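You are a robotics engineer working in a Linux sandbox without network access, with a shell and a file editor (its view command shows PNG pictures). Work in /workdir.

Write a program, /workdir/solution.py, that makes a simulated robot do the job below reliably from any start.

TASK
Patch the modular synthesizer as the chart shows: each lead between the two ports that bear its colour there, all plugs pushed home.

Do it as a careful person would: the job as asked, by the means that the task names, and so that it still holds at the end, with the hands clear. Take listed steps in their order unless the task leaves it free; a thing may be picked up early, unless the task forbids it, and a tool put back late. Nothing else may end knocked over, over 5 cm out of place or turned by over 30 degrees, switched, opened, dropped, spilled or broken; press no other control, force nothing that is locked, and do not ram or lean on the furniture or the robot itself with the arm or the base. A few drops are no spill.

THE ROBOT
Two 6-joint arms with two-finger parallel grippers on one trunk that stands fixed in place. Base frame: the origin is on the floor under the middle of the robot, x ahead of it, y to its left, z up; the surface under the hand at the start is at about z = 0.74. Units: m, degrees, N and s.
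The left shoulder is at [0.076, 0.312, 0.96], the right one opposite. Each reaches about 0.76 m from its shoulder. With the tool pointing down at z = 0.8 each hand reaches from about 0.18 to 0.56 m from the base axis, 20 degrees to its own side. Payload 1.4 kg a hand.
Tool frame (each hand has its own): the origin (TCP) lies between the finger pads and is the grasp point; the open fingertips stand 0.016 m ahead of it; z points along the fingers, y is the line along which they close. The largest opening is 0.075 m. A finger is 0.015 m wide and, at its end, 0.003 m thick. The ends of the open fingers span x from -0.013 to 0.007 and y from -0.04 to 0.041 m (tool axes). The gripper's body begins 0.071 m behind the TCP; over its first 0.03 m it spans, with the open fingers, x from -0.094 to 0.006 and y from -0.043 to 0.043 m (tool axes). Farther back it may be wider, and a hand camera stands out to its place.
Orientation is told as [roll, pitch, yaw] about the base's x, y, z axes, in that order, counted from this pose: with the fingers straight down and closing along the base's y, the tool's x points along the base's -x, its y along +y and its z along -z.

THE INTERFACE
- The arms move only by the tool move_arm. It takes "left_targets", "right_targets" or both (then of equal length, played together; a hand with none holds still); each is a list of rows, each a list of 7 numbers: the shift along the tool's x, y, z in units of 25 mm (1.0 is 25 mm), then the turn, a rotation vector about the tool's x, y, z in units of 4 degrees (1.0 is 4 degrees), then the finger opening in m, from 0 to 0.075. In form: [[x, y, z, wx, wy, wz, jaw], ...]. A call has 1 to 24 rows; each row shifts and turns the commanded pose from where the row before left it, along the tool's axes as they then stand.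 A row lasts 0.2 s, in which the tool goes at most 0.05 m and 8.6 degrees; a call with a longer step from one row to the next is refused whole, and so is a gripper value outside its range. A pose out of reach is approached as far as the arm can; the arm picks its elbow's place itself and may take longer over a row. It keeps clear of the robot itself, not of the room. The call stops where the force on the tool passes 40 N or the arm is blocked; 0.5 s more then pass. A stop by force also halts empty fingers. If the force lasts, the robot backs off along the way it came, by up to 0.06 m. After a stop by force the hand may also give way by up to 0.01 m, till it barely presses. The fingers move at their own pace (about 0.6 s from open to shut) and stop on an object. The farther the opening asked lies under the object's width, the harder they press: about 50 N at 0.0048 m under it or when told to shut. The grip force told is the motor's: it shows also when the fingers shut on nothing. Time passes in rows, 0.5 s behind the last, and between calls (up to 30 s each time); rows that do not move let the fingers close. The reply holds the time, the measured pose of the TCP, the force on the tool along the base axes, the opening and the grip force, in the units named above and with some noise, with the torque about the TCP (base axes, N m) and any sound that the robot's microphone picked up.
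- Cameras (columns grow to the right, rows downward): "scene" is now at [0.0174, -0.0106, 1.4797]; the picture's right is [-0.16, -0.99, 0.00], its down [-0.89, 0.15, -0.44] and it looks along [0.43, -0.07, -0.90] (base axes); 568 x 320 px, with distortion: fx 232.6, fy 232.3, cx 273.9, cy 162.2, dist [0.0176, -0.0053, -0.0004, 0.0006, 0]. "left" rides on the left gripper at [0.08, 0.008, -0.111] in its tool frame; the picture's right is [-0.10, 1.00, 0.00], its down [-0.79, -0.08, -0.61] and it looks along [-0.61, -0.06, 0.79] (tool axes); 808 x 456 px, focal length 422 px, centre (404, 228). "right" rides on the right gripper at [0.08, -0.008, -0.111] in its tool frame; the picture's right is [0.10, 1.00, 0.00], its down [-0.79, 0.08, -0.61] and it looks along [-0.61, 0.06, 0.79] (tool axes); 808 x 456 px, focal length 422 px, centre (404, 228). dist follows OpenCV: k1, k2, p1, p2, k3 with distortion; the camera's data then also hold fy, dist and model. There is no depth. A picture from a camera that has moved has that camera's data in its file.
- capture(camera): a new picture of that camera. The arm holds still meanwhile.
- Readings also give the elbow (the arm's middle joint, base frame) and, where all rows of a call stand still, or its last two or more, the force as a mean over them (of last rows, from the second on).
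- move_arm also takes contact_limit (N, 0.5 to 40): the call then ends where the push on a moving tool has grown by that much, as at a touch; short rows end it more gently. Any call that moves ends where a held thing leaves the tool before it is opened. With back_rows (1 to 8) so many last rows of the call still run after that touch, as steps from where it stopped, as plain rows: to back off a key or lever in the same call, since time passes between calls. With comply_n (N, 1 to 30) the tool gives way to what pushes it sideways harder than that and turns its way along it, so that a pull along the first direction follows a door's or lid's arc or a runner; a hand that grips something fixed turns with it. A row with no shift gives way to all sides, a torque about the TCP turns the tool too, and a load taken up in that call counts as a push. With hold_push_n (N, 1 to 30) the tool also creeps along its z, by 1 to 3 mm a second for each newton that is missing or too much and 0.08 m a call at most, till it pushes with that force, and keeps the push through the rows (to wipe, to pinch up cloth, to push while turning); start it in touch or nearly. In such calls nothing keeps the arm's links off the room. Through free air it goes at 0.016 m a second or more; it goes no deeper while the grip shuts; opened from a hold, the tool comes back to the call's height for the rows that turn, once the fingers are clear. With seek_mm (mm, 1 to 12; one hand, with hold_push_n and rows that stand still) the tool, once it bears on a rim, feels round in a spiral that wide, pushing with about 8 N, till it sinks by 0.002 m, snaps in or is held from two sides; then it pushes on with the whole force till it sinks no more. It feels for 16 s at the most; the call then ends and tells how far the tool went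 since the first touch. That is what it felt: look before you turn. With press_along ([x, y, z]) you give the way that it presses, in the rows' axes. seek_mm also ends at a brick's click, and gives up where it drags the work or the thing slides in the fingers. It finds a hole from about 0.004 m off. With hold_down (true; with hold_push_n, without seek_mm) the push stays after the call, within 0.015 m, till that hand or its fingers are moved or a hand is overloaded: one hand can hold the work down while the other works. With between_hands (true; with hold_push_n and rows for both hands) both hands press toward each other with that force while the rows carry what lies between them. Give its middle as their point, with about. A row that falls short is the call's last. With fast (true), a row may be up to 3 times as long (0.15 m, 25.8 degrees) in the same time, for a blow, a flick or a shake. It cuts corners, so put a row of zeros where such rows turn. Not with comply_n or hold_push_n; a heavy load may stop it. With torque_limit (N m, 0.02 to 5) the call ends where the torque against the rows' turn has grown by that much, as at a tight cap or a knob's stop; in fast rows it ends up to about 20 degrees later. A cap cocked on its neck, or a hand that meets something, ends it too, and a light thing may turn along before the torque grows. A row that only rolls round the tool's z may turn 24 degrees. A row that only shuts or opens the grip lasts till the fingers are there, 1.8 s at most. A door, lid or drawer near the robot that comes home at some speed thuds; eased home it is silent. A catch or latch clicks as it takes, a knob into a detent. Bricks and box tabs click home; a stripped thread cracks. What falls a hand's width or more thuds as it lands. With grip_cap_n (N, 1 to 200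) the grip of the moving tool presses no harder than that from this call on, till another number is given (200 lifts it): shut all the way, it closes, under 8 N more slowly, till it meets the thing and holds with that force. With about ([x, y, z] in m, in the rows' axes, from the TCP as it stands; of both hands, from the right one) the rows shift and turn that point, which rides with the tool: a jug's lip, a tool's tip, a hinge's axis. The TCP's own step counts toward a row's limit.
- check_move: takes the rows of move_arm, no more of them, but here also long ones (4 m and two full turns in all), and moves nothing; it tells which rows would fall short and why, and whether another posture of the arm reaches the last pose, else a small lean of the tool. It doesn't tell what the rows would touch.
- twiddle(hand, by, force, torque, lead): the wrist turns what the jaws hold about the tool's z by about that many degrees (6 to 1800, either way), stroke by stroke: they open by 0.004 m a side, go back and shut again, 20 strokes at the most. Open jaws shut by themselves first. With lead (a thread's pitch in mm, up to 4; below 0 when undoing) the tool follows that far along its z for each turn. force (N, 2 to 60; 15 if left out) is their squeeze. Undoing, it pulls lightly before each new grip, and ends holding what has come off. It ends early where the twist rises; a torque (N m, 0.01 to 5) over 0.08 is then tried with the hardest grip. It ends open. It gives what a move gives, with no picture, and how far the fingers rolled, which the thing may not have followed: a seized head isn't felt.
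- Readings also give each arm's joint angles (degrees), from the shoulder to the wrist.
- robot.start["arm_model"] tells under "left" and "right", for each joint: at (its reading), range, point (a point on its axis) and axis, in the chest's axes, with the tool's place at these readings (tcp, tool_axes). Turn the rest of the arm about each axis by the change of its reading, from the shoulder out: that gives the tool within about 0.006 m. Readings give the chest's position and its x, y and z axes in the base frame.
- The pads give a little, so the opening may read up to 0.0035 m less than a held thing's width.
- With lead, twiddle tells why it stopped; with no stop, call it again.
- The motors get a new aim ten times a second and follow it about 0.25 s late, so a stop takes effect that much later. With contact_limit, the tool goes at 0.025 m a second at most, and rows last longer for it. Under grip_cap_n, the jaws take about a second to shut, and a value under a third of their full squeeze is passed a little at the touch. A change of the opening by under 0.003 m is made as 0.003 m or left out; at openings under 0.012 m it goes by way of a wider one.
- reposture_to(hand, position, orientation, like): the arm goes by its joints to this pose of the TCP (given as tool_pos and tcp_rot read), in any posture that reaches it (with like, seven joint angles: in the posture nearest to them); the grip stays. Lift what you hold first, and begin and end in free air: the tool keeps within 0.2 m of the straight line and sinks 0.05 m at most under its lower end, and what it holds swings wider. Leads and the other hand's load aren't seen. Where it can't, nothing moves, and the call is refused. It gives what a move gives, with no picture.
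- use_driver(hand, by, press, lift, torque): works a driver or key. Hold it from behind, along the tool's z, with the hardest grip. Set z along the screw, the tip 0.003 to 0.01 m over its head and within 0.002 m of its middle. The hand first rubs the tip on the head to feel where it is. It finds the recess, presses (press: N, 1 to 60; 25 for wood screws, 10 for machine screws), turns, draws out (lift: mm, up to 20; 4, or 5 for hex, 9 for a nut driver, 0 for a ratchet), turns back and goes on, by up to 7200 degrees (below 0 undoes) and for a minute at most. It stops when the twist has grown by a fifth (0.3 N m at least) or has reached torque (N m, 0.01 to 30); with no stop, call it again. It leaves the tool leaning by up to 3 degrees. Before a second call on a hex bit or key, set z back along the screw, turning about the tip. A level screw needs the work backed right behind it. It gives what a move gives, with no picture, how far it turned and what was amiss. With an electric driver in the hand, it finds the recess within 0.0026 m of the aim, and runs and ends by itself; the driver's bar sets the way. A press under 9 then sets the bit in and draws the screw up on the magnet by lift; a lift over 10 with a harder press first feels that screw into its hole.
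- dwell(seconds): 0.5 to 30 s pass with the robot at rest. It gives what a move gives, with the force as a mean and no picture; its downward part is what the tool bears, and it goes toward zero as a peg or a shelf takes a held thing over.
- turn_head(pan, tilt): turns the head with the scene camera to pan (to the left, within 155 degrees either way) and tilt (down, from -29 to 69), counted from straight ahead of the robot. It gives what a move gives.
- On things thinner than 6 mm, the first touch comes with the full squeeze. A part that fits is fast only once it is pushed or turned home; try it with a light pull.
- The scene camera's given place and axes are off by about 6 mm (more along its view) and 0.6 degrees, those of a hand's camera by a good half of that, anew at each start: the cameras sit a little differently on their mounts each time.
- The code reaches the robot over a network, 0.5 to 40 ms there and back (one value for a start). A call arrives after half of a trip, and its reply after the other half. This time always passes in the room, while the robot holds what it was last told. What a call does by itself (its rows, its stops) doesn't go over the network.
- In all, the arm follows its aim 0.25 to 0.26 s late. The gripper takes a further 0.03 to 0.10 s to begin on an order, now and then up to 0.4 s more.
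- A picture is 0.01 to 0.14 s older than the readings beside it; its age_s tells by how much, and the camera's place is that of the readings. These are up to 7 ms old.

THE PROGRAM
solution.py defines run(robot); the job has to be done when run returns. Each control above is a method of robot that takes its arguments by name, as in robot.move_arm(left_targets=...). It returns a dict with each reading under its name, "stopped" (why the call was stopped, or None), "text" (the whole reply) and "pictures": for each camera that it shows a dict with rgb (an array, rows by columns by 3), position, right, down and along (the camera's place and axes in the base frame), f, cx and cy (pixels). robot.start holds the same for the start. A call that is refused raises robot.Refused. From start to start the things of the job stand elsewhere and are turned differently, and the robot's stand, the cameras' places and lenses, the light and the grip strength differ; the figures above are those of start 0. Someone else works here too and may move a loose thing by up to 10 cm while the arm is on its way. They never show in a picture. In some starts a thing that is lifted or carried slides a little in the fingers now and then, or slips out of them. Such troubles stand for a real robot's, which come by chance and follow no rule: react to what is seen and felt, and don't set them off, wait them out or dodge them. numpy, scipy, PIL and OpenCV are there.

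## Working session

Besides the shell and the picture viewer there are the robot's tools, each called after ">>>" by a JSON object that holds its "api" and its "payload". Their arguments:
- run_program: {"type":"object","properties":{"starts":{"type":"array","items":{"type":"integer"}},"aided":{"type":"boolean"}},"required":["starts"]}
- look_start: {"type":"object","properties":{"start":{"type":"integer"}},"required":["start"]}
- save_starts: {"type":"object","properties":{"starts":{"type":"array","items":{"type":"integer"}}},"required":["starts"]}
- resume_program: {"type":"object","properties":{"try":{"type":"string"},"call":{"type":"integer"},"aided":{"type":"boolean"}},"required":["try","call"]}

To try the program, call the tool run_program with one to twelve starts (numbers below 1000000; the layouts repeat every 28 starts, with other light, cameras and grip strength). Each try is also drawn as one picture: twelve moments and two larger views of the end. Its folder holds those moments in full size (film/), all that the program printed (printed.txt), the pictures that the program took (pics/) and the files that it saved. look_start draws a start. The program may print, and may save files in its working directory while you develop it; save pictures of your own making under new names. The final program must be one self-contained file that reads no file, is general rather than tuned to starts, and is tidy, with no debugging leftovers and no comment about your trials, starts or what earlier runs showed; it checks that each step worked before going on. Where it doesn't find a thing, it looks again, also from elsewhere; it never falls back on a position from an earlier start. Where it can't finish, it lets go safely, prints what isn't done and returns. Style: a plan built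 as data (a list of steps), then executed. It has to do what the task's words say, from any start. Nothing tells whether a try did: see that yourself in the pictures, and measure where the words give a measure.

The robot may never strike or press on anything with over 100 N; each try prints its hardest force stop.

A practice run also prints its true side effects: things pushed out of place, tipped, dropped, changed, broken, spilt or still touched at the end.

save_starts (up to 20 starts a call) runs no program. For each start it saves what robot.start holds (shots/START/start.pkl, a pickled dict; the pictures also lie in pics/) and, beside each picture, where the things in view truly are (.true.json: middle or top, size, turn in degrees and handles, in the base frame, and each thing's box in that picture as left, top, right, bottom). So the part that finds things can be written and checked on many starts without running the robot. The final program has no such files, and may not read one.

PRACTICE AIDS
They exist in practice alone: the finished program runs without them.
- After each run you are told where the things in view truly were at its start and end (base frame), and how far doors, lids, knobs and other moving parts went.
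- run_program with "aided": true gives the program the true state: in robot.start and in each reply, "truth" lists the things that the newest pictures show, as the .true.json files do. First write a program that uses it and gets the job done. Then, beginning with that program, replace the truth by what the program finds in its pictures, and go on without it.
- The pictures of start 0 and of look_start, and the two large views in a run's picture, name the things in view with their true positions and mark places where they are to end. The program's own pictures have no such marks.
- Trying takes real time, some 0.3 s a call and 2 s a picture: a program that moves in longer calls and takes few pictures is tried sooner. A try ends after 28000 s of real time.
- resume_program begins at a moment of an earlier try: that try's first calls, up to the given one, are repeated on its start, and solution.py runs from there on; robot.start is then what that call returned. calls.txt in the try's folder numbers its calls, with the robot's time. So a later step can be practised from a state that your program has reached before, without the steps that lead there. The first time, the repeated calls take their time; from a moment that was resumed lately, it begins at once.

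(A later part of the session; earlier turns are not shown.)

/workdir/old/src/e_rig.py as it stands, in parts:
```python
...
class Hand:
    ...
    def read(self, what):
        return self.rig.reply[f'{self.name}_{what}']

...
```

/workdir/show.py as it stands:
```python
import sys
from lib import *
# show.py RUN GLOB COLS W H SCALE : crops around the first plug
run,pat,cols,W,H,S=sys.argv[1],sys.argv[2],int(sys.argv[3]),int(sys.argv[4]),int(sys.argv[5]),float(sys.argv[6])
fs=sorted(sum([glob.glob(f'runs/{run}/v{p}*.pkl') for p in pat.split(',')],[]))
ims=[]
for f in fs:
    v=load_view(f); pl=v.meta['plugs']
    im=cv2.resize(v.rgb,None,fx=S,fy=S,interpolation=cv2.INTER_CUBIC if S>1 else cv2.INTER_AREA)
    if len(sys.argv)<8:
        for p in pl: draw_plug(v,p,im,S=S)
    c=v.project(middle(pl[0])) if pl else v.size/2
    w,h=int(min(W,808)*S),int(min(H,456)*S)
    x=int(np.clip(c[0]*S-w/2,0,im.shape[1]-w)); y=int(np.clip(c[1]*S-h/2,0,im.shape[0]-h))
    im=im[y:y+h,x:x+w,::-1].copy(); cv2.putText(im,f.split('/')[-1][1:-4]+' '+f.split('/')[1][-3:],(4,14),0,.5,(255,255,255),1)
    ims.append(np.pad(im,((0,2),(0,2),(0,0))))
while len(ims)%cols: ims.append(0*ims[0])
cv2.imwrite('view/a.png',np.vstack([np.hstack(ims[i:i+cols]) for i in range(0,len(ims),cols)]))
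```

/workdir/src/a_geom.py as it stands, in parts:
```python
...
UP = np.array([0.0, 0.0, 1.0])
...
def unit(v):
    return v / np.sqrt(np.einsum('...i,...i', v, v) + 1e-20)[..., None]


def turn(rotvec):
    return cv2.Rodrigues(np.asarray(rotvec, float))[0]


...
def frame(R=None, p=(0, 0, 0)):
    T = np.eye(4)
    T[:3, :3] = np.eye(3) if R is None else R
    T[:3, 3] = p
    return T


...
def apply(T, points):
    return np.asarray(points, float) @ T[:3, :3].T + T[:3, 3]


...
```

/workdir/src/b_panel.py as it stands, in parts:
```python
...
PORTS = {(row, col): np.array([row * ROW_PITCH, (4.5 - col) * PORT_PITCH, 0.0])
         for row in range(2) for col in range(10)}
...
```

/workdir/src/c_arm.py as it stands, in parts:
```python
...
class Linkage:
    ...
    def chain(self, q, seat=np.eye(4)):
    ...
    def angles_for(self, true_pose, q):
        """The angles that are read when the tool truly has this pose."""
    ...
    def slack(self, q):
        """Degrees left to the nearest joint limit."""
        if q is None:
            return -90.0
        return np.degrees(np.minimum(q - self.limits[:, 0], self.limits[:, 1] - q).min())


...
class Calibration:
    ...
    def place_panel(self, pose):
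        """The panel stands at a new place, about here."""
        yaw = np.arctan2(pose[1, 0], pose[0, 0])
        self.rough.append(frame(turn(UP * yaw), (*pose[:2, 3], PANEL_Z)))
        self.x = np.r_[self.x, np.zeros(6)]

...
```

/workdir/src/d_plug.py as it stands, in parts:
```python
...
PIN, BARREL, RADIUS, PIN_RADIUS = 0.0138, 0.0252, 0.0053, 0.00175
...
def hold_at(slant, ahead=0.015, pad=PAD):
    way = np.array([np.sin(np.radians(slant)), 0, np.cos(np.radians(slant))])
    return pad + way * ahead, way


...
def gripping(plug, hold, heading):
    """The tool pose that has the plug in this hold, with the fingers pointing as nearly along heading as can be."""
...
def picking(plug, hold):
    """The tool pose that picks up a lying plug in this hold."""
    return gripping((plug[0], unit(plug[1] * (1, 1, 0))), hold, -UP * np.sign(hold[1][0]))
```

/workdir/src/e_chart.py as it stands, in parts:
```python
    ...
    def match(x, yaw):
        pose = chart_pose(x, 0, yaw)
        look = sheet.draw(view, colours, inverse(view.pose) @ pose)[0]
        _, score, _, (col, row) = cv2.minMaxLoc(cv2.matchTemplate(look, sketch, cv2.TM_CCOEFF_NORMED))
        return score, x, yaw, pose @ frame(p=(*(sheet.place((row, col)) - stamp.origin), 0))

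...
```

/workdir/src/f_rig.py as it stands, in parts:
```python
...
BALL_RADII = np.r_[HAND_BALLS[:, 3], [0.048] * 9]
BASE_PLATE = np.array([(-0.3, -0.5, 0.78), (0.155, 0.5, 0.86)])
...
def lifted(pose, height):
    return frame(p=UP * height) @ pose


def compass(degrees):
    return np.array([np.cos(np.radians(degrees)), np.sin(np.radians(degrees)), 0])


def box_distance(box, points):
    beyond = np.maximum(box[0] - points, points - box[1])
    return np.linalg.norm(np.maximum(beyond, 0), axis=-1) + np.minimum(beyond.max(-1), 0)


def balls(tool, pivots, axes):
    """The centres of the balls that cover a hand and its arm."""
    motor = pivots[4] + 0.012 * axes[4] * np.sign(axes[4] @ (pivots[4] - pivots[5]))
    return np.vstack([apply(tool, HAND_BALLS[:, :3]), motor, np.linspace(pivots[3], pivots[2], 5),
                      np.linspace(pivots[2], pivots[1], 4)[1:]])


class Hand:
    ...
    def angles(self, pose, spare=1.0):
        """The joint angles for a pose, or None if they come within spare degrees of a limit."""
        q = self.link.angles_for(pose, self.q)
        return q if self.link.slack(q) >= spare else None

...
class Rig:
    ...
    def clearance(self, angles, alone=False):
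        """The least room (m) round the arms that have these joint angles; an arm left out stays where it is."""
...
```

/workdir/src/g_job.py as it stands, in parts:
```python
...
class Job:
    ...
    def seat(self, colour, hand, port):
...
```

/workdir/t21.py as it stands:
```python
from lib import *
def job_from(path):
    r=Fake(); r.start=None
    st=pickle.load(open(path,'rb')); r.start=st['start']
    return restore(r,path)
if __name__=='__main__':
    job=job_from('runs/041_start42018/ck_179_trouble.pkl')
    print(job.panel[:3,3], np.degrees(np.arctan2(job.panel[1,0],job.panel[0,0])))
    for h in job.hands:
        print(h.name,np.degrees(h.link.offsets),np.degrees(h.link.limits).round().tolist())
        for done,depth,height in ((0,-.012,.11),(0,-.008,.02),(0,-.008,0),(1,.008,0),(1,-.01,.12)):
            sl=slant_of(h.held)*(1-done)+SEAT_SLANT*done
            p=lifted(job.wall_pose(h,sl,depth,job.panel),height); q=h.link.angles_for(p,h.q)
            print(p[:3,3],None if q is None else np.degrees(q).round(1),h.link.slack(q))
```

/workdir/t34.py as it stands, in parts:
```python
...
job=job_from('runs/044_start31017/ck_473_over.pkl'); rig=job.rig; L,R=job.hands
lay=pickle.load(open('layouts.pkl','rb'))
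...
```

View /workdir/view/a.png

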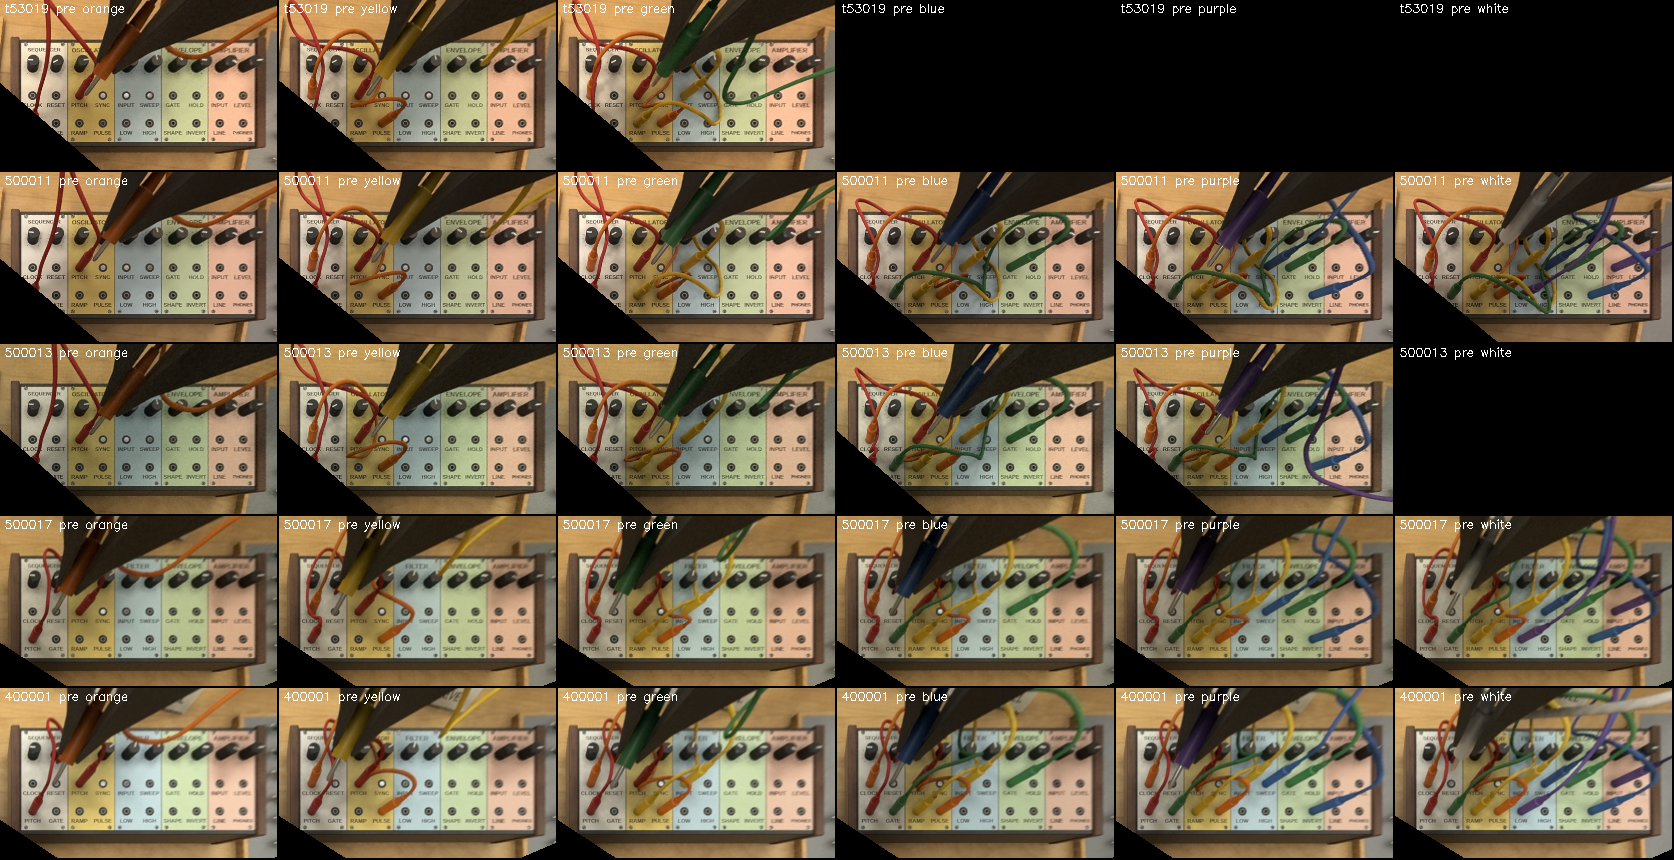

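```bash
cd /workdir && ls runs/048_start53019 | grep seat_green | head -4; f=$(ls runs/048_start53019 | grep seat_green | head -1 | cut -c2-5); python3 show.py 048_start53019 "${f}_seat*" 2 808 456 1
```

```text
v0304_seat_green_left+.pkl
v0304_seat_green_left.pkl
v0342_seat_green_left+.pkl
v0342_seat_green_left.pkl
```

View /workdir/view/a.png

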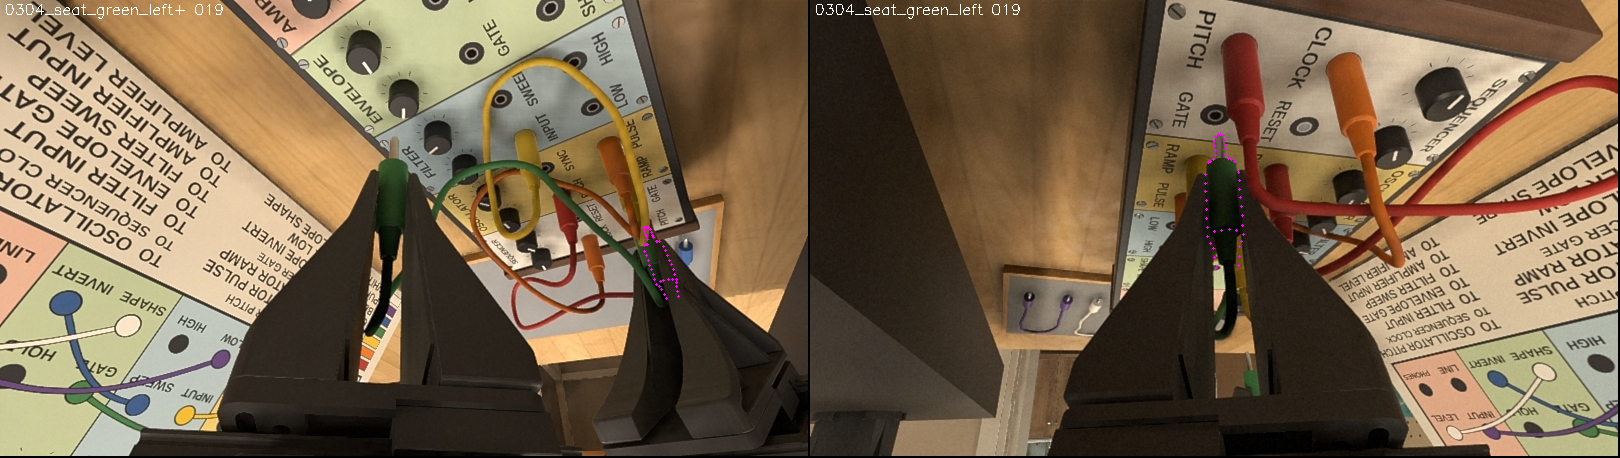

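```bash
cd /workdir && cat > t38.py <<'EOF'
from t34 import *
rocked=frame(turn(np.radians([0,-8,0])),(0,0,0.018))
for k,hand,port in ((15,L,(0,0)),(15,L,(0,2)),(15,R,(0,3)),(15,R,(1,4)),(15,L,(0,6)),(17,L,(0,1)),(20,L,(0,1)),(21,L,(0,6)),(21,L,(1,5)),(27,L,(0,6)),(21,R,(1,9)),(0,R,(1,2))):
    rig.calibration.place_panel(lay[k][0]); rig.chart=lay[k][1]; spot=apply(job.panel,PORTS[port])
    print(k,hand.name,port,spot[:2])
    for sl in (6,12,18,24,30):
        row=[]
        for hd in (20,35,50,65):
            p=gripping((spot+UP*.024,-UP),hold_at(sl),compass(-hd*hand.side)); r=[]
            for x in (p@rocked,lifted(p,-0.03)):
                q=hand.angles(x,6); r.append('  X' if q is None else '%3d'%(rig.clearance({hand:q},True)*1000))
            row.append('/'.join(r))
        print('   ',sl,'   '.join(row))
EOF
python3 t38.py
```

```text
15 left (0, 0) [0.252 0.134]
    6  25/ 21    25/ 21    29/ 21    34/ 21
    12  12/ 16    12/ 16    16/ 21    32/ 21
    18  -1/  3    -1/  3     2/  7    21/ 20
    24 -15/-10   -15/-10   -12/ -7    12/ 14
    30 -29/-25   -29/-25   -23/-22     7/  7
15 left (0, 2) [0.259 0.074]
    6  25/ 21    26/ 21    33/ 21    34/ 21
    12  12/ 16    12/ 17    19/ 21    34/ 21
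    18   0/  3     0/  3     5/ 11    26/ 21
    24 -14/ -9   -14/-10    -7/ -3    18/ 20
    30 -29/-24   -29/-24   -17/-17    13/ 13
15 right (0, 3) [0.262 0.044]
    6  27/ 23    28/ 23    35/ 23    36/ 23
    12  14/ 18    14/ 19    21/ 23    36/ 23
    18   0/  5     0/  5     8/ 13    29/ 23
    24 -13/ -8   -13/ -8    -5/  0    21/ 22
    30 -27/-23   -28/-23   -14/-14    16/ 16
15 right (1, 4) [0.301 0.017]
    6  36/ 23    36/ 23    36/ 23    36/ 23
    12  23/ 23    32/ 23    36/ 23    36/ 23
    18   8/ 14    19/ 23    36/ 23    36/ 23
    24  -6/ -1     7/ 10    29/ 22    28/ 22
    30 -17/-17     0/ -1    24/ 21    17/ 21
15 left (0, 6) [ 0.271 -0.047]
    6  27/ 23    31/ 23    36/ 23    36/ 23
    12  14/ 19    16/ 23    27/ 23    36/ 23
    18   1/  5     2/  7    14/ 20    36/ 23
    24 -13/ -8   -12/ -7     2/  6    30/ 22
    30 -27/-23   -27/-23    -5/ -5    23/ 21
17 left (0, 1) [0.28  0.104]
    6  28/ 21    33/ 21    34/ 21    34/ 21
    12  13/ 19    18/ 21    32/ 21    34/ 21
    18   0/  4     4/ 10    20/ 21    34/ 21
    24 -14/-10   -10/ -5     9/ 12    34/ 20
    30 -29/-24   -21/-20     3/  2    33/ 19
20 left (0, 1) [0.299 0.06 ]
    6  35/ 22    35/ 22    35/ 22    35/ 22
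    12  21/ 22    31/ 22    35/ 22    35/ 22
    18   6/ 13    17/ 21    35/ 21    35/ 21
    24  -7/ -3     5/  9    28/ 21    34/ 21
    30 -18/-18    -1/ -2    23/ 20    34/ 20
21 left (0, 6) [ 0.348 -0.154]
    6  39/  X    39/  X    39/  X    39/  X
    12  39/ 26    39/ 26    39/ 26    39/ 26
    18  39/ 26    39/ 26    39/ 26    39/ 26
    24  36/ 25    39/ 25    39/ 25    39/ 25
    30  29/ 24    38/ 24    38/ 24    35/ 24
21 left (1, 5) [ 0.384 -0.123]
    6  39/  X    39/  X    39/  X    39/  X
    12  39/ 26    39/ 26    39/ 26    39/ 26
    18  39/ 26    39/ 26    39/ 26    39/ 26
    24  38/ 25    38/ 25    38/ 25    26/ 25
    30  38/ 24    38/ 24    31/ 24    13/ 17
27 left (0, 6) [ 0.377 -0.093]
    6  38/ 26    38/ 26    38/ 26    38/ 26
    12  38/ 26    38/ 26    38/ 26    38/ 26
    18  38/ 25    38/ 25    38/ 25    38/ 25
    24  38/ 24    38/ 24    38/ 24    38/ 24
    30  37/ 23    37/ 23    37/ 23    29/ 23
21 right (1, 9) [ 0.384 -0.245]
    6  35/ 22    35/ 22    35/ 22    35/ 22
    12  35/ 22    35/ 22    35/ 22    35/ 22
    18  34/ 21    34/ 21    34/ 21    34/ 21
    24  34/ 21    34/ 21    34/ 21    34/ 21
    30  34/ 19    34/ 19    34/ 19    33/ 19
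0 right (1, 2) [0.373 0.07 ]
    6  38/ 25    38/ 25    38/ 25    38/ 25
    12  38/ 25    38/ 25    38/ 25    38/ 25
    18  38/ 25    38/ 25    38/ 25    38/ 25
    24  37/ 24    37/ 24    32/ 24    23/ 24
    30  37/ 23    37/ 23    22/ 23     9/ 14
```

```bash
cd /workdir && cat > t39.py <<'EOF'
import glob,re,sys,numpy as np
rows=[]
for f in sorted(sum([glob.glob(f'runs/{p}*/log.txt') for p in sys.argv[1:]],[])):
    L=open(f).read().split('\n'); i=0
    while i<len(L):
        if L[i].startswith('CHECKPOINT wall'):
            sh=[];j=i+1;holds=[]
            while j<len(L) and len(holds)<2 and not L[j].startswith(('TROUBLE','CHECKPOINT')):
                if L[j].startswith('   short'): sh.append([float(x) for x in re.findall(r'-?\d+\.?\d*',L[j])])
                m=re.match(r'   hold (\w+) (\S+) \[(.*?)\] (\S+) \[(.*?)\]',L[j])
                if m: holds.append((float(m[4]),*map(float,m[5].split())))
                j+=1
            if len(holds)==2 and sh and len(sh[0])==2:
                for k in (0,1): rows.append((k,sh[0][k],sh[-1][k],len(sh),*holds[k]))
        i+=1
r=np.array(rows); np.set_printoptions(precision=1,suppress=True,linewidth=150)
for k in (0,1):
    x=r[r[:,0]==k]; print(k,len(x),'first,last,n,slant,ahead,outside'); print(np.percentile(x[:,1:],[0,2,10,50,90,98,100],axis=0).T)
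    A=np.c_[x[:,2],np.ones(len(x))]; c=np.linalg.lstsq(A,x[:,4],rcond=None)[0]; print(c,np.std(x[:,4]-A@c))
EOF
python3 t39.py 040 041 044 048
```

```text
0 176 first,last,n,slant,ahead,outside
[[-6.6 -2.6  0.   3.1  7.6  9.4 10.2]
 [-6.7 -3.4 -1.3 -0.2  1.   2.2  2.9]
 [ 1.   1.5  2.   3.   3.   3.   3. ]
 [ 5.2 15.8 21.1 26.7 30.8 32.9 34.9]
 [ 7.8 12.4 13.3 14.9 16.2 18.4 21.3]
 [-7.1 -4.3 -0.4  1.5  3.2  5.9  8.3]]
[ 2.3 26.8] 3.1461001980116055
1 176 first,last,n,slant,ahead,outside
[[-2.7 -0.9  0.9  4.6  9.  10.1 10.9]
 [-4.5 -2.8 -1.6 -0.2  1.4  3.5  4.3]
 [ 1.   1.5  2.   3.   3.   3.   3. ]
 [18.4 19.3 22.1 26.4 30.6 34.2 37.4]
 [ 8.2 10.4 12.7 14.5 16.  17.2 19.1]
 [-7.2 -2.9 -1.2  0.9  2.4  3.2  3.9]]
[ 1.6 26.8] 2.8062698059753233
```

```bash
cd /workdir && awk '/^======= purple/{p=1} p' runs/048_start500013/log.txt | grep "hold \|TROUBLE\|caught\|tip -\|nose\|short \|cord\|hanging\|CHECKP\|plug " | cut -c1-130 | head -42; ls runs/048_start500013 | grep "purple" | tr '\n' ' '
```

```text
   plug purple 0.65 [ 0.2195 -0.256   0.7551] [ 0.03  1.   -0.04] 
   plug purple 0.59 [ 0.1803 -0.2534  0.7525] [ 0.03  1.   -0.06] 
   plug purple 0.75 [ 0.2205 -0.2562  0.7547] [0.07 1.   0.02] 
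   plug purple 0.67 [ 0.1827 -0.2546  0.755 ] [0.08 1.   0.03] 
   plug purple 0.72 [ 0.2204 -0.253   0.7531] [0.08 1.   0.03] 
   plug purple 0.7 [ 0.1819 -0.2518  0.7534] [0.1  0.99 0.05] 
CHECKPOINT picked 491
   hanging 0.73 [-5.8  3.7  4.1] [-0.01  0.07 -1.  ] [-21.9  -9.2  85. ] 
   hanging 0.72 [-1.2  0.6  0.3] [ 0.01  0.03 -1.  ] [-20.   -4.6  40.2] 
   hanging 0.76 [0.2 0.3 0. ] [ 0.02  0.01 -1.  ] [ 2.1 -1.4  4.2] 
   caught 0.58 62.4 [16.  -1.3]
CHECKPOINT taken 507
   hold left 0.72 [12.   0.1 16.9] 65.2 [16.6 -2.2] tilt 53.2 
   hold right 0.61 [-10.4   0.2  20.8] -57.1 [10.2 -4. ] tilt 69.0 
   hanging 0.33 [ 15.5 -35.5  30.7] [-0.31 -0.16 -0.94] [-38.7 -32.8  60.2] 
   hanging 0.39 [53.3 18.2 33.4] [-0.53 -0.17 -0.83] [-70.3 -41.  119.1] 
TROUBLE the hanging plug is not to be seen
CHECKPOINT trouble 520
   hanging 0.25 [ 13.1 -37.9  27.3] [-0.   -0.16 -0.99] [-35.7 -37.   61.7] 
   hanging 0.28 [ 18.7 -33.5  28. ] [-0.07 -0.22 -0.97] [-39.8 -38.1  68.8] 
TROUBLE the hanging plug is not to be seen
CHECKPOINT trouble 527
   hanging 0.26 [36.  18.2 25.8] [-0.07 -0.1  -0.99] [-59.1 -26.4 103.1] 
   hanging 0.32 [38.1 17.7 34. ] [-0.04 -0.32 -0.95] [-67.1 -27.4 102. ] 
TROUBLE the hanging plug is not to be seen
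CHECKPOINT trouble 534
   hanging 0.34 [ 36.9 -11.1  33.3] [-0.36 -0.05 -0.93] [-62.2 -42.2  83.9] 
   hanging 0.41 [ 35.7 -13.5  34.2] [-0.49 -0.23 -0.84] [-62.  -42.6  84.1] 
   hanging 0.31 [-1.8  9.3 -3.4] [-0.2  -0.26 -0.94] [-21.5   8.9  44.4] 
   hanging 0.34 [ 9.3 32.3 -3.5] [-0.23 -0.24 -0.94] [-33.   10.3  67.1] 
TROUBLE the hanging plug is not to be seen
CHECKPOINT trouble 544
   hanging 0.24 [ 31.9 -23.1  29.8] [-0.03 -0.08 -1.  ] [-52.  -38.   82.6] 
   hanging 0.26 [ 20.3 -35.4  28.8] [ 0.09 -0.09 -0.99] [-43.1 -37.   67.1] 
TROUBLE the hanging plug is not to be seen
CHECKPOINT trouble 551
   hanging 0.3 [ 24.1 -18.6  30.5] [ 0.1  -0.13 -0.99] [-40.9 -24.9  66.5] 
   hanging 0.37 [58.9 72.7 36.9] [-0.11 -0.37 -0.92] [-91.  -35.4 154.3] 
TROUBLE the hanging plug is not to be seen
CHECKPOINT trouble 558
   hanging 0.34 [ 33.8 -18.   34.1] [-0.37 -0.18 -0.91] [-60.6 -43.2  78.9] 
   hanging 0.38 [48.9  2.8 36.4] [-0.48 -0.17 -0.86] [-74.1 -47.5 101.2] 
v0479_loose_purple.pkl v0482_loose_purple.pkl v0485_loose_purple.pkl v0496_hang_purple.pkl v0499_hang_purple.pkl v0502_hang_purple.pkl v0507_caught_purple.pkl v0513_before_purple_left+.pkl v0513_before_purple_left.pkl v0513_before_purple_right+.pkl v0513_before_purple_right.pkl v0519_hang_purple.pkl v0526_hang_purple.pkl v0533_hang_purple.pkl v0540_hang_purple.pkl v0543_hang_purple.pkl v0550_hang_purple.pkl v0557_hang_purple.pkl v0564_hang_purple.pkl 
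```

```bash
cd /workdir && python3 show.py 048_start500013 '0513_before_purple_right,0519*,0526*' 2 808 456 0.9; awk '/CHECKPOINT taken 507/{p=1} p' runs/048_start500013/log.txt | grep "^#.*move_arm" | head -9 | cut -c1-200
```

```text
#508 move_arm t=622.1  L 24 [0.335, -0.0419, 0.9566] F[1.7, -2.7, 0.6] w0.0096/57.8 R 24 [0.3651, -0.1958, 1.0402] F[2.3, -0.5, 2.3] w0.0093/57.6  
#509 move_arm t=623.6  L 5 [0.2837, 0.0847, 0.9827] F[2.1, -2.8, 1.4] w0.0096/57.9 R 5 [0.2871, -0.0997, 0.9791] F[0.3, -0.9, 0.8] w0.0093/58.1  
#510 move_arm t=624.7  L 3 [0.2831, 0.0867, 0.9138] F[-0.2, -1.1, 1.4] w0.0096/58.1 R 3 [0.2869, -0.0983, 0.9077] F[0.9, 1.2, 0.7] w0.0093/58.2  
#514 move_arm t=632.0  L 17 [0.3462, 0.1525, 1.2175] F[2.4, 2.4, 0.5] w0.0096/58.0 R 17 [0.3613, 0.1954, 0.9697] F[0.2, -0.9, 3.1] w0.0093/58.2  
#515 move_arm t=632.9  R 1 [0.3594, 0.1936, 0.9651] F[0.6, -0.3, 0.1] w0.0403/0.1  
#516 move_arm t=634.0  R 3 [0.3104, 0.1173, 0.9515] F[2.9, 3.5, -0.4] w0.0403/0.1  
#517 move_arm t=634.9  R 2 [0.3305, 0.1299, 0.9571] F[-1.0, -1.0, 0.5] w0.0751/0.1  
#520 move_arm t=637.7  R 1 [0.3306, 0.1298, 0.957] F[0.0, -0.2, 2.4] w0.0751/0.0  
#521 move_arm t=638.4 {'grip_cap_n': 200} L 1 [0.3497, 0.1518, 1.2239] F[0.9, 0.7, 0.6] w0.0096/58.0  
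```

View /workdir/view/a.png

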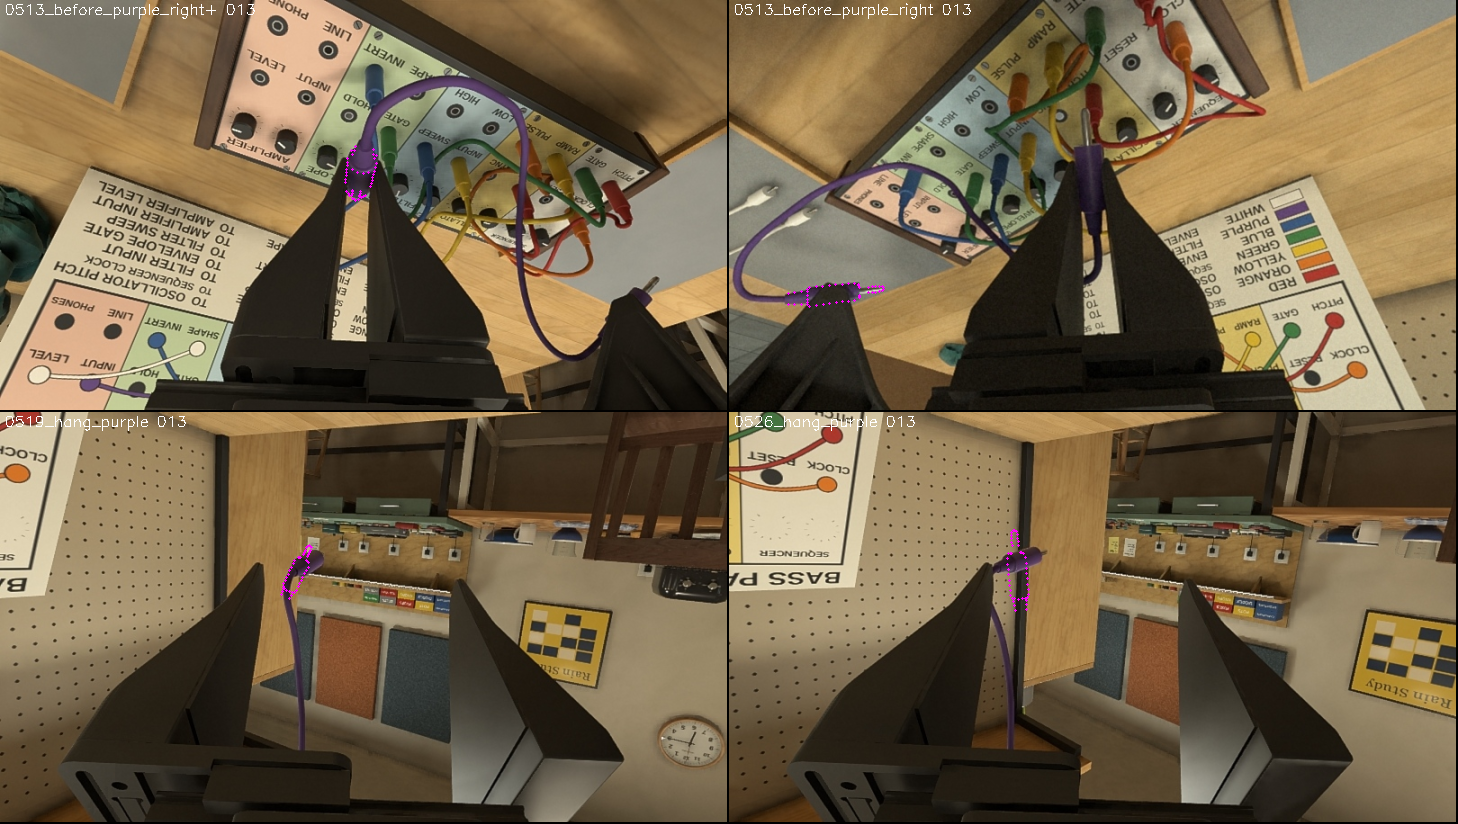

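```bash
cd /workdir && cat > t40.py <<'EOF'
from t21 import *
names=['f0','f1','body','body2','wrist','cam','cammount','motor']+['fore%d'%i for i in range(5)]+['up%d'%i for i in range(3)]
job=job_from(sorted(glob.glob('runs/048_start500013/ck_4[67]*_done.pkl'))[-1]); rig=job.rig; L,R=job.hands
way=unit(np.array([.03,1,0]))
for x in (0.2195,0.21,0.1803):
  plug=(np.array([x,-0.256,0.755])+way*BARREL/2,way)
  for slant in (57,72,90,-57):
    for lean in (0,10,20):
        p=lifted(picking(plug,hold_at(slant)),.012)
        p=frame(turn(way*np.radians(lean)),plug[0])@frame(p=-plug[0])@p
        q=R.link.angles_for(p,R.q)
        if q is None: print(x,slant,'none'); continue
        b=balls(*R.link.chain(q+R.link.offsets,R.link.seat())); t=balls(*R.link.chain(q))
        d=box_distance(BASE_PLATE,b)-BALL_RADII; e=box_distance(BASE_PLATE,t)-BALL_RADII
        print(x,slant,lean,int(R.link.slack(q)),round(rig.clearance({R:q},True),3),names[d[:-2].argmin()],d[:-2].min().round(3),names[e[:-2].argmin()],e[:-2].min().round(3))
EOF
python3 t40.py; for r in 500011 400001; do echo == $r; awk '/^======= white/{p=1} p' runs/048_start$r/log.txt | grep "hold \|TROUBLE\|caught\|tip -\|nose\|short \|cord" | cut -c1-100 | uniq | tail -n +$([ $r = 400001 ] && echo 24 || echo 1) | head -44; done
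```

```text
0.2195 57 0 22 0.005 body 0.007 body 0.005
0.2195 57 10 30 0.018 body 0.019 body 0.018
0.2195 57 20 37 0.029 body 0.032 body 0.03
0.2195 72 0 17 0.006 body 0.008 body 0.006
0.2195 72 10 26 0.022 body 0.024 body 0.022
0.2195 72 20 35 0.033 body 0.04 body 0.038
0.2195 90 0 15 0.008 body 0.009 body 0.008
0.2195 90 10 25 0.027 body 0.028 body 0.027
0.2195 90 20 28 0.036 body 0.047 body 0.046
0.2195 -57 0 16 0.009 body 0.01 body 0.009
0.2195 -57 10 20 0.029 body 0.03 body 0.029
0.2195 -57 20 21 0.033 body 0.049 body 0.048
0.21 57 0 21 -0.005 body -0.003 body -0.005
0.21 57 10 28 0.008 body 0.01 body 0.008
0.21 57 20 35 0.021 body 0.022 body 0.021
0.21 72 0 15 -0.003 body -0.002 body -0.003
0.21 72 10 24 0.013 body 0.014 body 0.013
0.21 72 20 32 0.029 body 0.03 body 0.029
0.21 90 0 13 -0.001 body -0.0 body -0.001
0.21 90 10 23 0.018 body 0.019 body 0.018
0.21 90 20 28 0.035 body 0.037 body 0.036
0.21 -57 0 14 -0.0 body 0.001 body -0.0
0.21 -57 10 19 0.02 body 0.021 body 0.02
0.21 -57 20 20 0.033 body 0.04 body 0.039
0.1803 57 0 16 -0.035 body -0.033 body -0.035
0.1803 57 10 22 -0.022 body -0.02 body -0.022
0.1803 57 20 29 -0.009 body -0.008 body -0.009
0.1803 72 0 9 -0.033 body -0.032 body -0.033
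0.1803 72 10 17 -0.017 body -0.016 body -0.017
0.1803 72 20 26 -0.001 body 0.0 body -0.001
0.1803 90 0 7 -0.031 body -0.03 body -0.031
0.1803 90 10 16 -0.012 body -0.011 body -0.012
0.1803 90 20 26 0.006 body 0.007 body 0.006
0.1803 -57 0 8 -0.028 body -0.027 body -0.028
0.1803 -57 10 17 -0.01 body -0.009 body -0.01
0.1803 -57 20 19 0.009 body 0.01 body 0.009
== 500011
   caught 0.6 63.0 [13.8  1.3]
   hold left 0.71 [ 6.5 -0.  21.3] 63.9 [13.5  3.7] tilt 51.2 
   hold right 0.6 [ 7.7  0.1 20.8] 55.7 [14.6  0.7] tilt 44.1 
   short [2.6 1.1]
   short [-0.3  0.5]
   hold left 0.64 [-1.3  0.  28.5] 29.8 [15.7  5.9] tilt 17.5 
   hold right 0.55 [ 1.4  0.2 26. ] 27.7 [14.9  1.8] tilt 16.0 
   hold left 0.49 [-1.6  0.2 28.6] 29.1 [15.7  5.9] tilt 1.1 
   tip - port [6.8 1.2 8.2] [ 0.01 -0.02 -1.  ]
   nose 7.1 [-0.2 -1.3 -6.7]
   nose -3.1 True
   hold right 0.371 [ 5.3 -0.3 18.3] 27.4 [ 9.9 -5.4] tilt 1.0 
   tip - port [-6.6 -6.9 14. ] [ 0.01 -0.02 -1.  ]
   nose 14.2 [12.1 10.8  0.4]
   nose 13.9 [-1.7 -2.   0.1]
   nose 14.2 [-0.6  0.4  0.4]
   nose 12.9 False
   hold right 0.491 [12.4 -0.6  7.6] 47.1 [  9.  -14.4] tilt 19.7 
TROUBLE the plug has slid in the fingers
   hold left 0.67 [ 1.6  0.1 26.9] 21.3 [15.9  0.2] tilt 9.2 
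   hold right 0.41 [ 7.4  0.  17.6] 48.7 [12.3 -3.4] tilt 36.5 
   short [2.9]
   short [-0.8]
   hold left 0.68 [ 1.6  0.  27. ] 21.7 [16.   0.4] tilt 9.8 
   hold right 0.44 [ 1.6  0.3 23.9] 32.4 [13.1  1.6] tilt 20.2 
   hold left 0.41 [ 1.6 -0.  26.8] 22.0 [15.8  0.3] tilt 0.5 
   tip - port [ 1.   1.4 13.3] [-0.    0.01 -1.  ]
   nose 5.5 [-0.7 -0.4 -8.3]
   nose -3.0 True
   hold right 0.341 [ 5.8 -0.2 16.3] 28.9 [ 8.5 -6.4] tilt 3.2 
   tip - port [-6.8 -4.9 14.8] [ 0.04  0.03 -1.  ]
   nose 16.9 [4.4 3.3 3.1]
   nose 16.6 [-2.4 -1.8  2.8]
   nose 14.6 [1.  0.4 0.8]
   nose 15.5 False
   hold right 0.43 [ 7.9 -0.3 12.4] 34.0 [ 7.  -9.7] tilt 5.5 
TROUBLE the plug has slid in the fingers
   hold left 0.64 [ 2.3  0.1 27.7] 21.4 [16.9 -0.1] tilt 9.4 
   hold right 0.45 [ 6.8  0.1 15.8] 41.0 [ 9.9 -5.7] tilt 28.4 
   caught 0.44 57.8 [17.3 -0.3]
   hold left 0.69 [ 2.4  0.  27.8] 21.4 [17.1 -0.1] tilt 9.5 
   hold right 0.51 [10.6 -0.2 20.6] 75.0 [16.3  4.5] tilt 62.9 
   caught 0.49 58.0 [16.  -0.6]
   hold left 0.68 [ 2.4 -0.  27.9] 21.3 [17.1 -0.2] tilt 9.1 
== 400001
TROUBLE a pose is out of reach
   hold left 0.551 [-4.2  0.  33.2] 7.9 [21.   3.1] tilt 4.2 
   hold right 0.55 [ 2.7  0.  25.9] 30.1 [15.4  1.1] tilt 18.4 
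TROUBLE a pose is out of reach
   hold left 0.561 [-4.4 -0.  33.3] 7.8 [21.   3.2] tilt 4.3 
   hold right 0.56 [ 2.8  0.  26.1] 29.6 [15.7  1. ] tilt 17.5 
TROUBLE a pose is out of reach
   hold left 0.571 [-4.3  0.  33.3] 8.3 [21.   3.4] tilt 3.8 
   hold right 0.55 [ 2.8  0.  26.1] 29.6 [15.7  1. ] tilt 17.4 
TROUBLE a pose is out of reach
TROUBLE the hanging plug is not to be seen
   caught 0.38 27.5 [16.2 -0.6]
   hold left 0.521 [12.5 -0.4 17.6] 71.2 [17.5  0. ] tilt 58.9 
   hold right 0.53 [ 6.6 -0.  21. ] 25.1 [12.6 -5.8] tilt 12.6 
   short [3.6]
   short [0.6]
   hold left 0.471 [ 3.2  0.  28.5] 31.0 [17.9  2.4] tilt 19.0 
   hold right 0.57 [ 6.7 -0.  20.5] 24.4 [12.2 -6.2] tilt 12.1 
   hold left 0.56 [ 2.7 -0.3 28.2] 33.7 [17.2  3.4] tilt 2.8 
   tip - port [-4.5 -2.5 13.8] [-0.04  0.03 -1.  ]
   nose 12.1 [ 0.1 -0.1 -1.7]
   nose 3.5 False
   nose -0.2 False
   nose -6.5 False
   nose -6.3 False
   nose 0.9 False
   nose -4.0 False
   nose 1.4 False
   nose 0.8 False
   nose 2.9 False
   hold left 0.431 [ 8.9 -0.  18.7] 58.5 [14.5 -1.1] tilt 24.5 
TROUBLE the plug has slid in the fingers
   hold left 0.461 [ 7.7 -0.  19.7] 55.2 [14.1 -0.3] tilt 43.0 
   hold right 0.58 [ 6.6 -0.  20.6] 24.5 [12.2 -6.1] tilt 12.6 
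   short [5.8]
   short [0.6]
   hold left 0.471 [ 0.6 -0.3 26.1] 32.9 [14.3  3.8] tilt 21.2 
   hold right 0.57 [ 6.8 -0.  20.6] 24.6 [12.3 -6.2] tilt 12.7 
   hold left 0.391 [-0.4 -0.2 28.5] 27.3 [16.3  4.3] tilt 5.6 
   tip - port [ 3.3 -2.5  9.6] [ 0.07 -0.06 -1.  ]
   nose 7.6 [ 1.2 -2.6 -6.2]
   nose -1.4 False
   nose -7.6 False
   nose -7.8 False
```

```bash
cd /workdir && awk '/^======= white/{p=1} p' runs/048_start400001/log.txt | grep -A1 "hold_push_n\|contact_limit': 8" | grep -v "^--" | sed "s/'about': \[[^]]*\]//" | cut -c1-230 | head -64; echo; awk '/^======= white/{p=1} p' runs/048_start500017/log.txt | grep -A1 "hold_push_n\|contact_limit': 8\|hold left" | grep -v "^--" | sed "s/'about': \[[^]]*\]//" | cut -c1-170 | head -18; grep -h "force on the tool passed\|force" runs/048_start500011/log.txt | grep -v "changed by" | sed "s/'about': \[[^]]*\]//" | cut -c1-200 | head -8
```

```text
#717 move_arm t=896.2 {'contact_limit': 8} L 10 [0.3469, -0.1403, 0.8233] F[-3.1, 4.1, 0.1] w0.0096/52.8 stopped in row 6 (left hand): the force on the tool changed by as much as was asked; the commanded pose now li 
   nose 12.1 [ 0.1 -0.1 -1.7]
#718 move_arm t=899.1 {'hold_push_n': 24, 'seek_mm': 6} L 4 [0.3487, -0.1416, 0.8136] F[-4.7, 5.3, 2.0] w0.0099/52.4 stopped in row 4 (left hand): it sank and bears again, or is held from two sides; the commanded pose is now th ['
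   nose 3.5 False
#719 move_arm t=901.3 {'hold_push_n': 24, } L 8 [0.3489, -0.1409, 0.8098] F[-8.8, 8.4, 26.3] w0.0099/53.2  
   nose -0.2 False
#720 move_arm t=903.4 {'hold_push_n': 30, } L 8 [0.3485, -0.1394, 0.8036] F[-12.8, 10.5, 29.7] w0.0099/53.5  
   nose -6.5 False
#721 move_arm t=905.6 {'hold_push_n': 30, } L 8 [0.3489, -0.1401, 0.8016] F[-11.5, 11.5, 28.4] w0.0099/53.4  
   nose -6.3 False
#722 move_arm t=906.9 {'hold_push_n': 30, } L 8 [0.3497, -0.142, 0.8091] F[-5.7, 4.1, 13.9] w0.0099/53.0 stopped in row 5 (left hand): the force on the tool passed its limit at 40 N (the readings are from after the  
   nose 0.9 False
#723 move_arm t=909.1 {'hold_push_n': 30, } L 8 [0.3505, -0.1404, 0.8005] F[-15.6, 12.0, 28.4] w0.0099/53.4  
   nose -4.0 False
#724 move_arm t=910.4 {'hold_push_n': 30, } L 8 [0.3505, -0.1424, 0.806] F[-6.2, 4.3, 11.1] w0.0099/53.4 stopped in row 5 (left hand): the force on the tool passed its limit at 41 N (the readings are from after the  
   nose 1.4 False
#725 move_arm t=912.6 {'hold_push_n': 30, } L 8 [0.3526, -0.1425, 0.7989] F[-19.2, 17.5, 27.7] w0.0099/53.0  
   nose 0.8 False
#726 move_arm t=914.2 {'hold_push_n': 24, } L 8 [0.3526, -0.1435, 0.8028] F[-5.7, 4.7, 9.5] w0.0099/52.6 stopped in row 6 (left hand): the force on the tool passed its limit at 41 N (the readings are from after the  
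   nose 2.9 False
#759 move_arm t=953.6 {'contact_limit': 8} L 10 [0.3445, -0.142, 0.8204] F[-0.8, 0.5, 1.3] w0.0099/53.8 stopped in row 10 (left hand): the force on the tool changed by as much as was asked; the commanded pose now l 
   nose 7.6 [ 1.2 -2.6 -6.2]
#760 move_arm t=955.7 {'hold_push_n': 24, } L 8 [0.3456, -0.1396, 0.8111] F[-4.3, 4.7, 24.8] w0.0099/53.1  
   nose -1.4 False
#761 move_arm t=957.9 {'hold_push_n': 30, } L 8 [0.345, -0.1384, 0.8051] F[-9.1, 9.6, 28.2] w0.0099/52.6  
   nose -7.6 False
#762 move_arm t=960.0 {'hold_push_n': 30, } L 8 [0.3451, -0.1383, 0.8027] F[-9.4, 9.0, 29.5] w0.0099/53.2  
   nose -7.8 False
#763 move_arm t=962.1 {'hold_push_n': 30, } L 8 [0.3457, -0.1383, 0.8036] F[-9.5, 8.7, 30.6] w0.0099/52.6  
   nose -11.0 False
#764 move_arm t=964.3 {'hold_push_n': 30, } L 8 [0.346, -0.1382, 0.8012] F[-8.0, 7.2, 28.1] w0.0099/52.9  ['heard: snap']
   nose -10.4 True
#777 move_arm t=977.2 {'contact_limit': 8} R 10 [0.3818, -0.2472, 0.8198] F[-3.3, 0.4, 0.7] w0.0096/53.1 stopped in row 3 (right hand): the force on the tool changed by as much as was asked; the commanded pose now l 
   nose 16.2 [-0.2 -1.1  2.4]
#778 move_arm t=994.2 {'hold_push_n': 24, 'seek_mm': 6} R 4 [0.3842, -0.2503, 0.8196] F[-0.5, 1.9, 8.7] w0.0096/52.8  ['the right tool went since the first touch: [0.0016, -0.0012, -0.0001]']
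   nose 15.7 False
#788 move_arm t=1004.6 {'contact_limit': 8} R 10 [0.3818, -0.2453, 0.8202] F[2.6, 0.5, 3.9] w0.0096/52.7 stopped in row 3 (right hand): the force on the tool changed by as much as was asked; the commanded pose now l 
   nose 16.7 [ 0.6 -0.5  2.9]
#789 move_arm t=1021.7 {'hold_push_n': 24, 'seek_mm': 6} R 4 [0.3836, -0.2492, 0.8198] F[-0.2, 3.1, 9.5] w0.0096/52.8  ['the right tool went since the first touch: [0.0016, -0.0016, -0.0001]']
   nose 15.9 False
#822 move_arm t=1059.6 {'contact_limit': 8} L 10 [0.3462, -0.141, 0.8243] F[-1.1, 2.3, 0.8] w0.0099/51.5 stopped in row 7 (left hand): the force on the tool changed by as much as was asked; the commanded pose now li 
   nose 9.5 [-1.1  0.  -4.3]
#823 move_arm t=1061.8 {'hold_push_n': 24, } L 8 [0.3467, -0.1394, 0.8099] F[-3.7, 3.3, 23.4] w0.0099/51.9  ['heard: snap']
   nose -4.6 True
#840 move_arm t=1078.4 {'contact_limit': 8} R 10 [0.3791, -0.2477, 0.8186] F[-0.3, -0.2, 0.6] w0.0096/53.2 stopped in row 5 (right hand): the force on the tool changed by as much as was asked; the commanded pose now l 
   nose 13.0 [ 0.   0.2 -0.8]
#841 move_arm t=1085.2 {'hold_push_n': 24, 'seek_mm': 6} R 4 [0.378, -0.2483, 0.8062] F[1.1, -0.3, -0.1] w0.0096/52.5 stopped in row 4 (right hand): it sank and bears again, or is held from two sides; the commanded pose is now t [
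   nose 0.7 True

   hold left 0.63 [ 9.9 -0.2 18.3] 63.8 [15.2 -0.5] tilt 51.7 
   hold right 0.55 [ 7.8  0.  20.5] 57.0 [14.5  0.7] tilt 44.8 
   hold left 0.59 [ 1.2 -0.1 25.8] 24.1 [14.7  0.9] tilt 12.3 
   hold right 0.51 [ 1.1  0.3 25.9] 25.6 [14.7  1.4] tilt 13.9 
   hold left 0.6 [ 1.6 -0.1 24.7] 27.3 [13.9  0.9] tilt 3.7 
   tip - port [-4.2  1.2 14.9] [-0.05  0.03 -1.  ]
#555 move_arm t=692.4 {'contact_limit': 8} L 10 [0.3496, -0.1431, 0.8242] F[-0.6, 0.4, 0.4] w0.0097/53.0 stopped in row 4 (left hand): the force on the tool changed by as
   nose 14.1 [ 0.9 -0.5  0.3]
#556 move_arm t=705.6 {'hold_push_n': 24, 'seek_mm': 6} L 4 [0.3477, -0.1423, 0.8149] F[-2.6, 3.8, 2.0] w0.0097/52.9 stopped in row 4 (left hand): it sank and bears again
   nose 5.1 False
#557 move_arm t=707.7 {'hold_push_n': 24, } L 8 [0.3482, -0.1413, 0.8106] F[-4.6, 4.9, 22.8] w0.0097/52.7  
   nose 0.9 False
#558 move_arm t=709.8 {'hold_push_n': 30, } L 8 [0.3486, -0.1408, 0.8012] F[-6.9, 6.3, 29.0] w0.0097/52.5  ['heard: snap']
   nose -8.4 True
#571 move_arm t=723.8 {'contact_limit': 8} R 10 [0.3751, -0.2539, 0.8126] F[-0.5, 0.2, 1.0] w0.0095/52.9 stopped in row 9 (right hand): the force on the tool changed by a
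   nose 5.1 [ 0.2 -0.4 -8.7]
#572 move_arm t=725.9 {'hold_push_n': 24, } R 8 [0.3742, -0.2531, 0.8046] F[-7.9, -2.8, 25.9] w0.0095/53.0  ['heard: snap']
   nose -2.9 True
#349 move_arm t=429.3 {'hold_push_n': 30, } L 8 [0.2648, 0.1182, 0.8084] F[-5.8, 6.7, 17.8] w0.0098/59.3 stopped in row 3 (left hand): the force on the tool passed its limit at 44 N (the readings are 
#350 move_arm t=430.3 {'hold_push_n': 30, } L 8 [0.2648, 0.1181, 0.8084] F[-5.6, 7.7, 18.0] w0.0098/59.2 stopped in row 3 (left hand): the force on the tool passed its limit at 46 N (the readings are 
#351 move_arm t=431.4 {'hold_push_n': 30, } L 8 [0.2649, 0.118, 0.8082] F[-4.4, 7.0, 16.8] w0.0098/59.2 stopped in row 3 (left hand): the force on the tool passed its limit at 48 N (the readings are f
#352 move_arm t=432.4 {'hold_push_n': 30, } L 8 [0.2648, 0.118, 0.8081] F[-6.5, 6.4, 18.8] w0.0098/59.0 stopped in row 3 (left hand): the force on the tool passed its limit at 48 N (the readings are f
#353 move_arm t=433.5 {'hold_push_n': 30, } L 8 [0.2649, 0.118, 0.8081] F[-4.5, 7.2, 16.6] w0.0098/59.5 stopped in row 3 (left hand): the force on the tool passed its limit at 47 N (the readings are f
#354 move_arm t=434.5 {'hold_push_n': 30, } L 8 [0.2649, 0.1179, 0.808] F[-5.1, 7.6, 18.6] w0.0098/59.1 stopped in row 3 (left hand): the force on the tool passed its limit at 49 N (the readings are f
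#851 move_arm t=1041.7 {'hold_push_n': 30, } R 8 [0.3427, -0.1229, 0.8029] F[-5.0, -3.8, 11.7] w0.0098/59.6 stopped in row 7 (right hand): the force on the tool passed its limit at 42 N (the readings 
#852 move_arm t=1043.0 {'hold_push_n': 30, } R 8 [0.343, -0.1224, 0.8028] F[-4.9, -3.4, 15.0] w0.0098/58.6 stopped in row 3 (right hand): the force on the tool passed its limit at 54 N (the readings a
```

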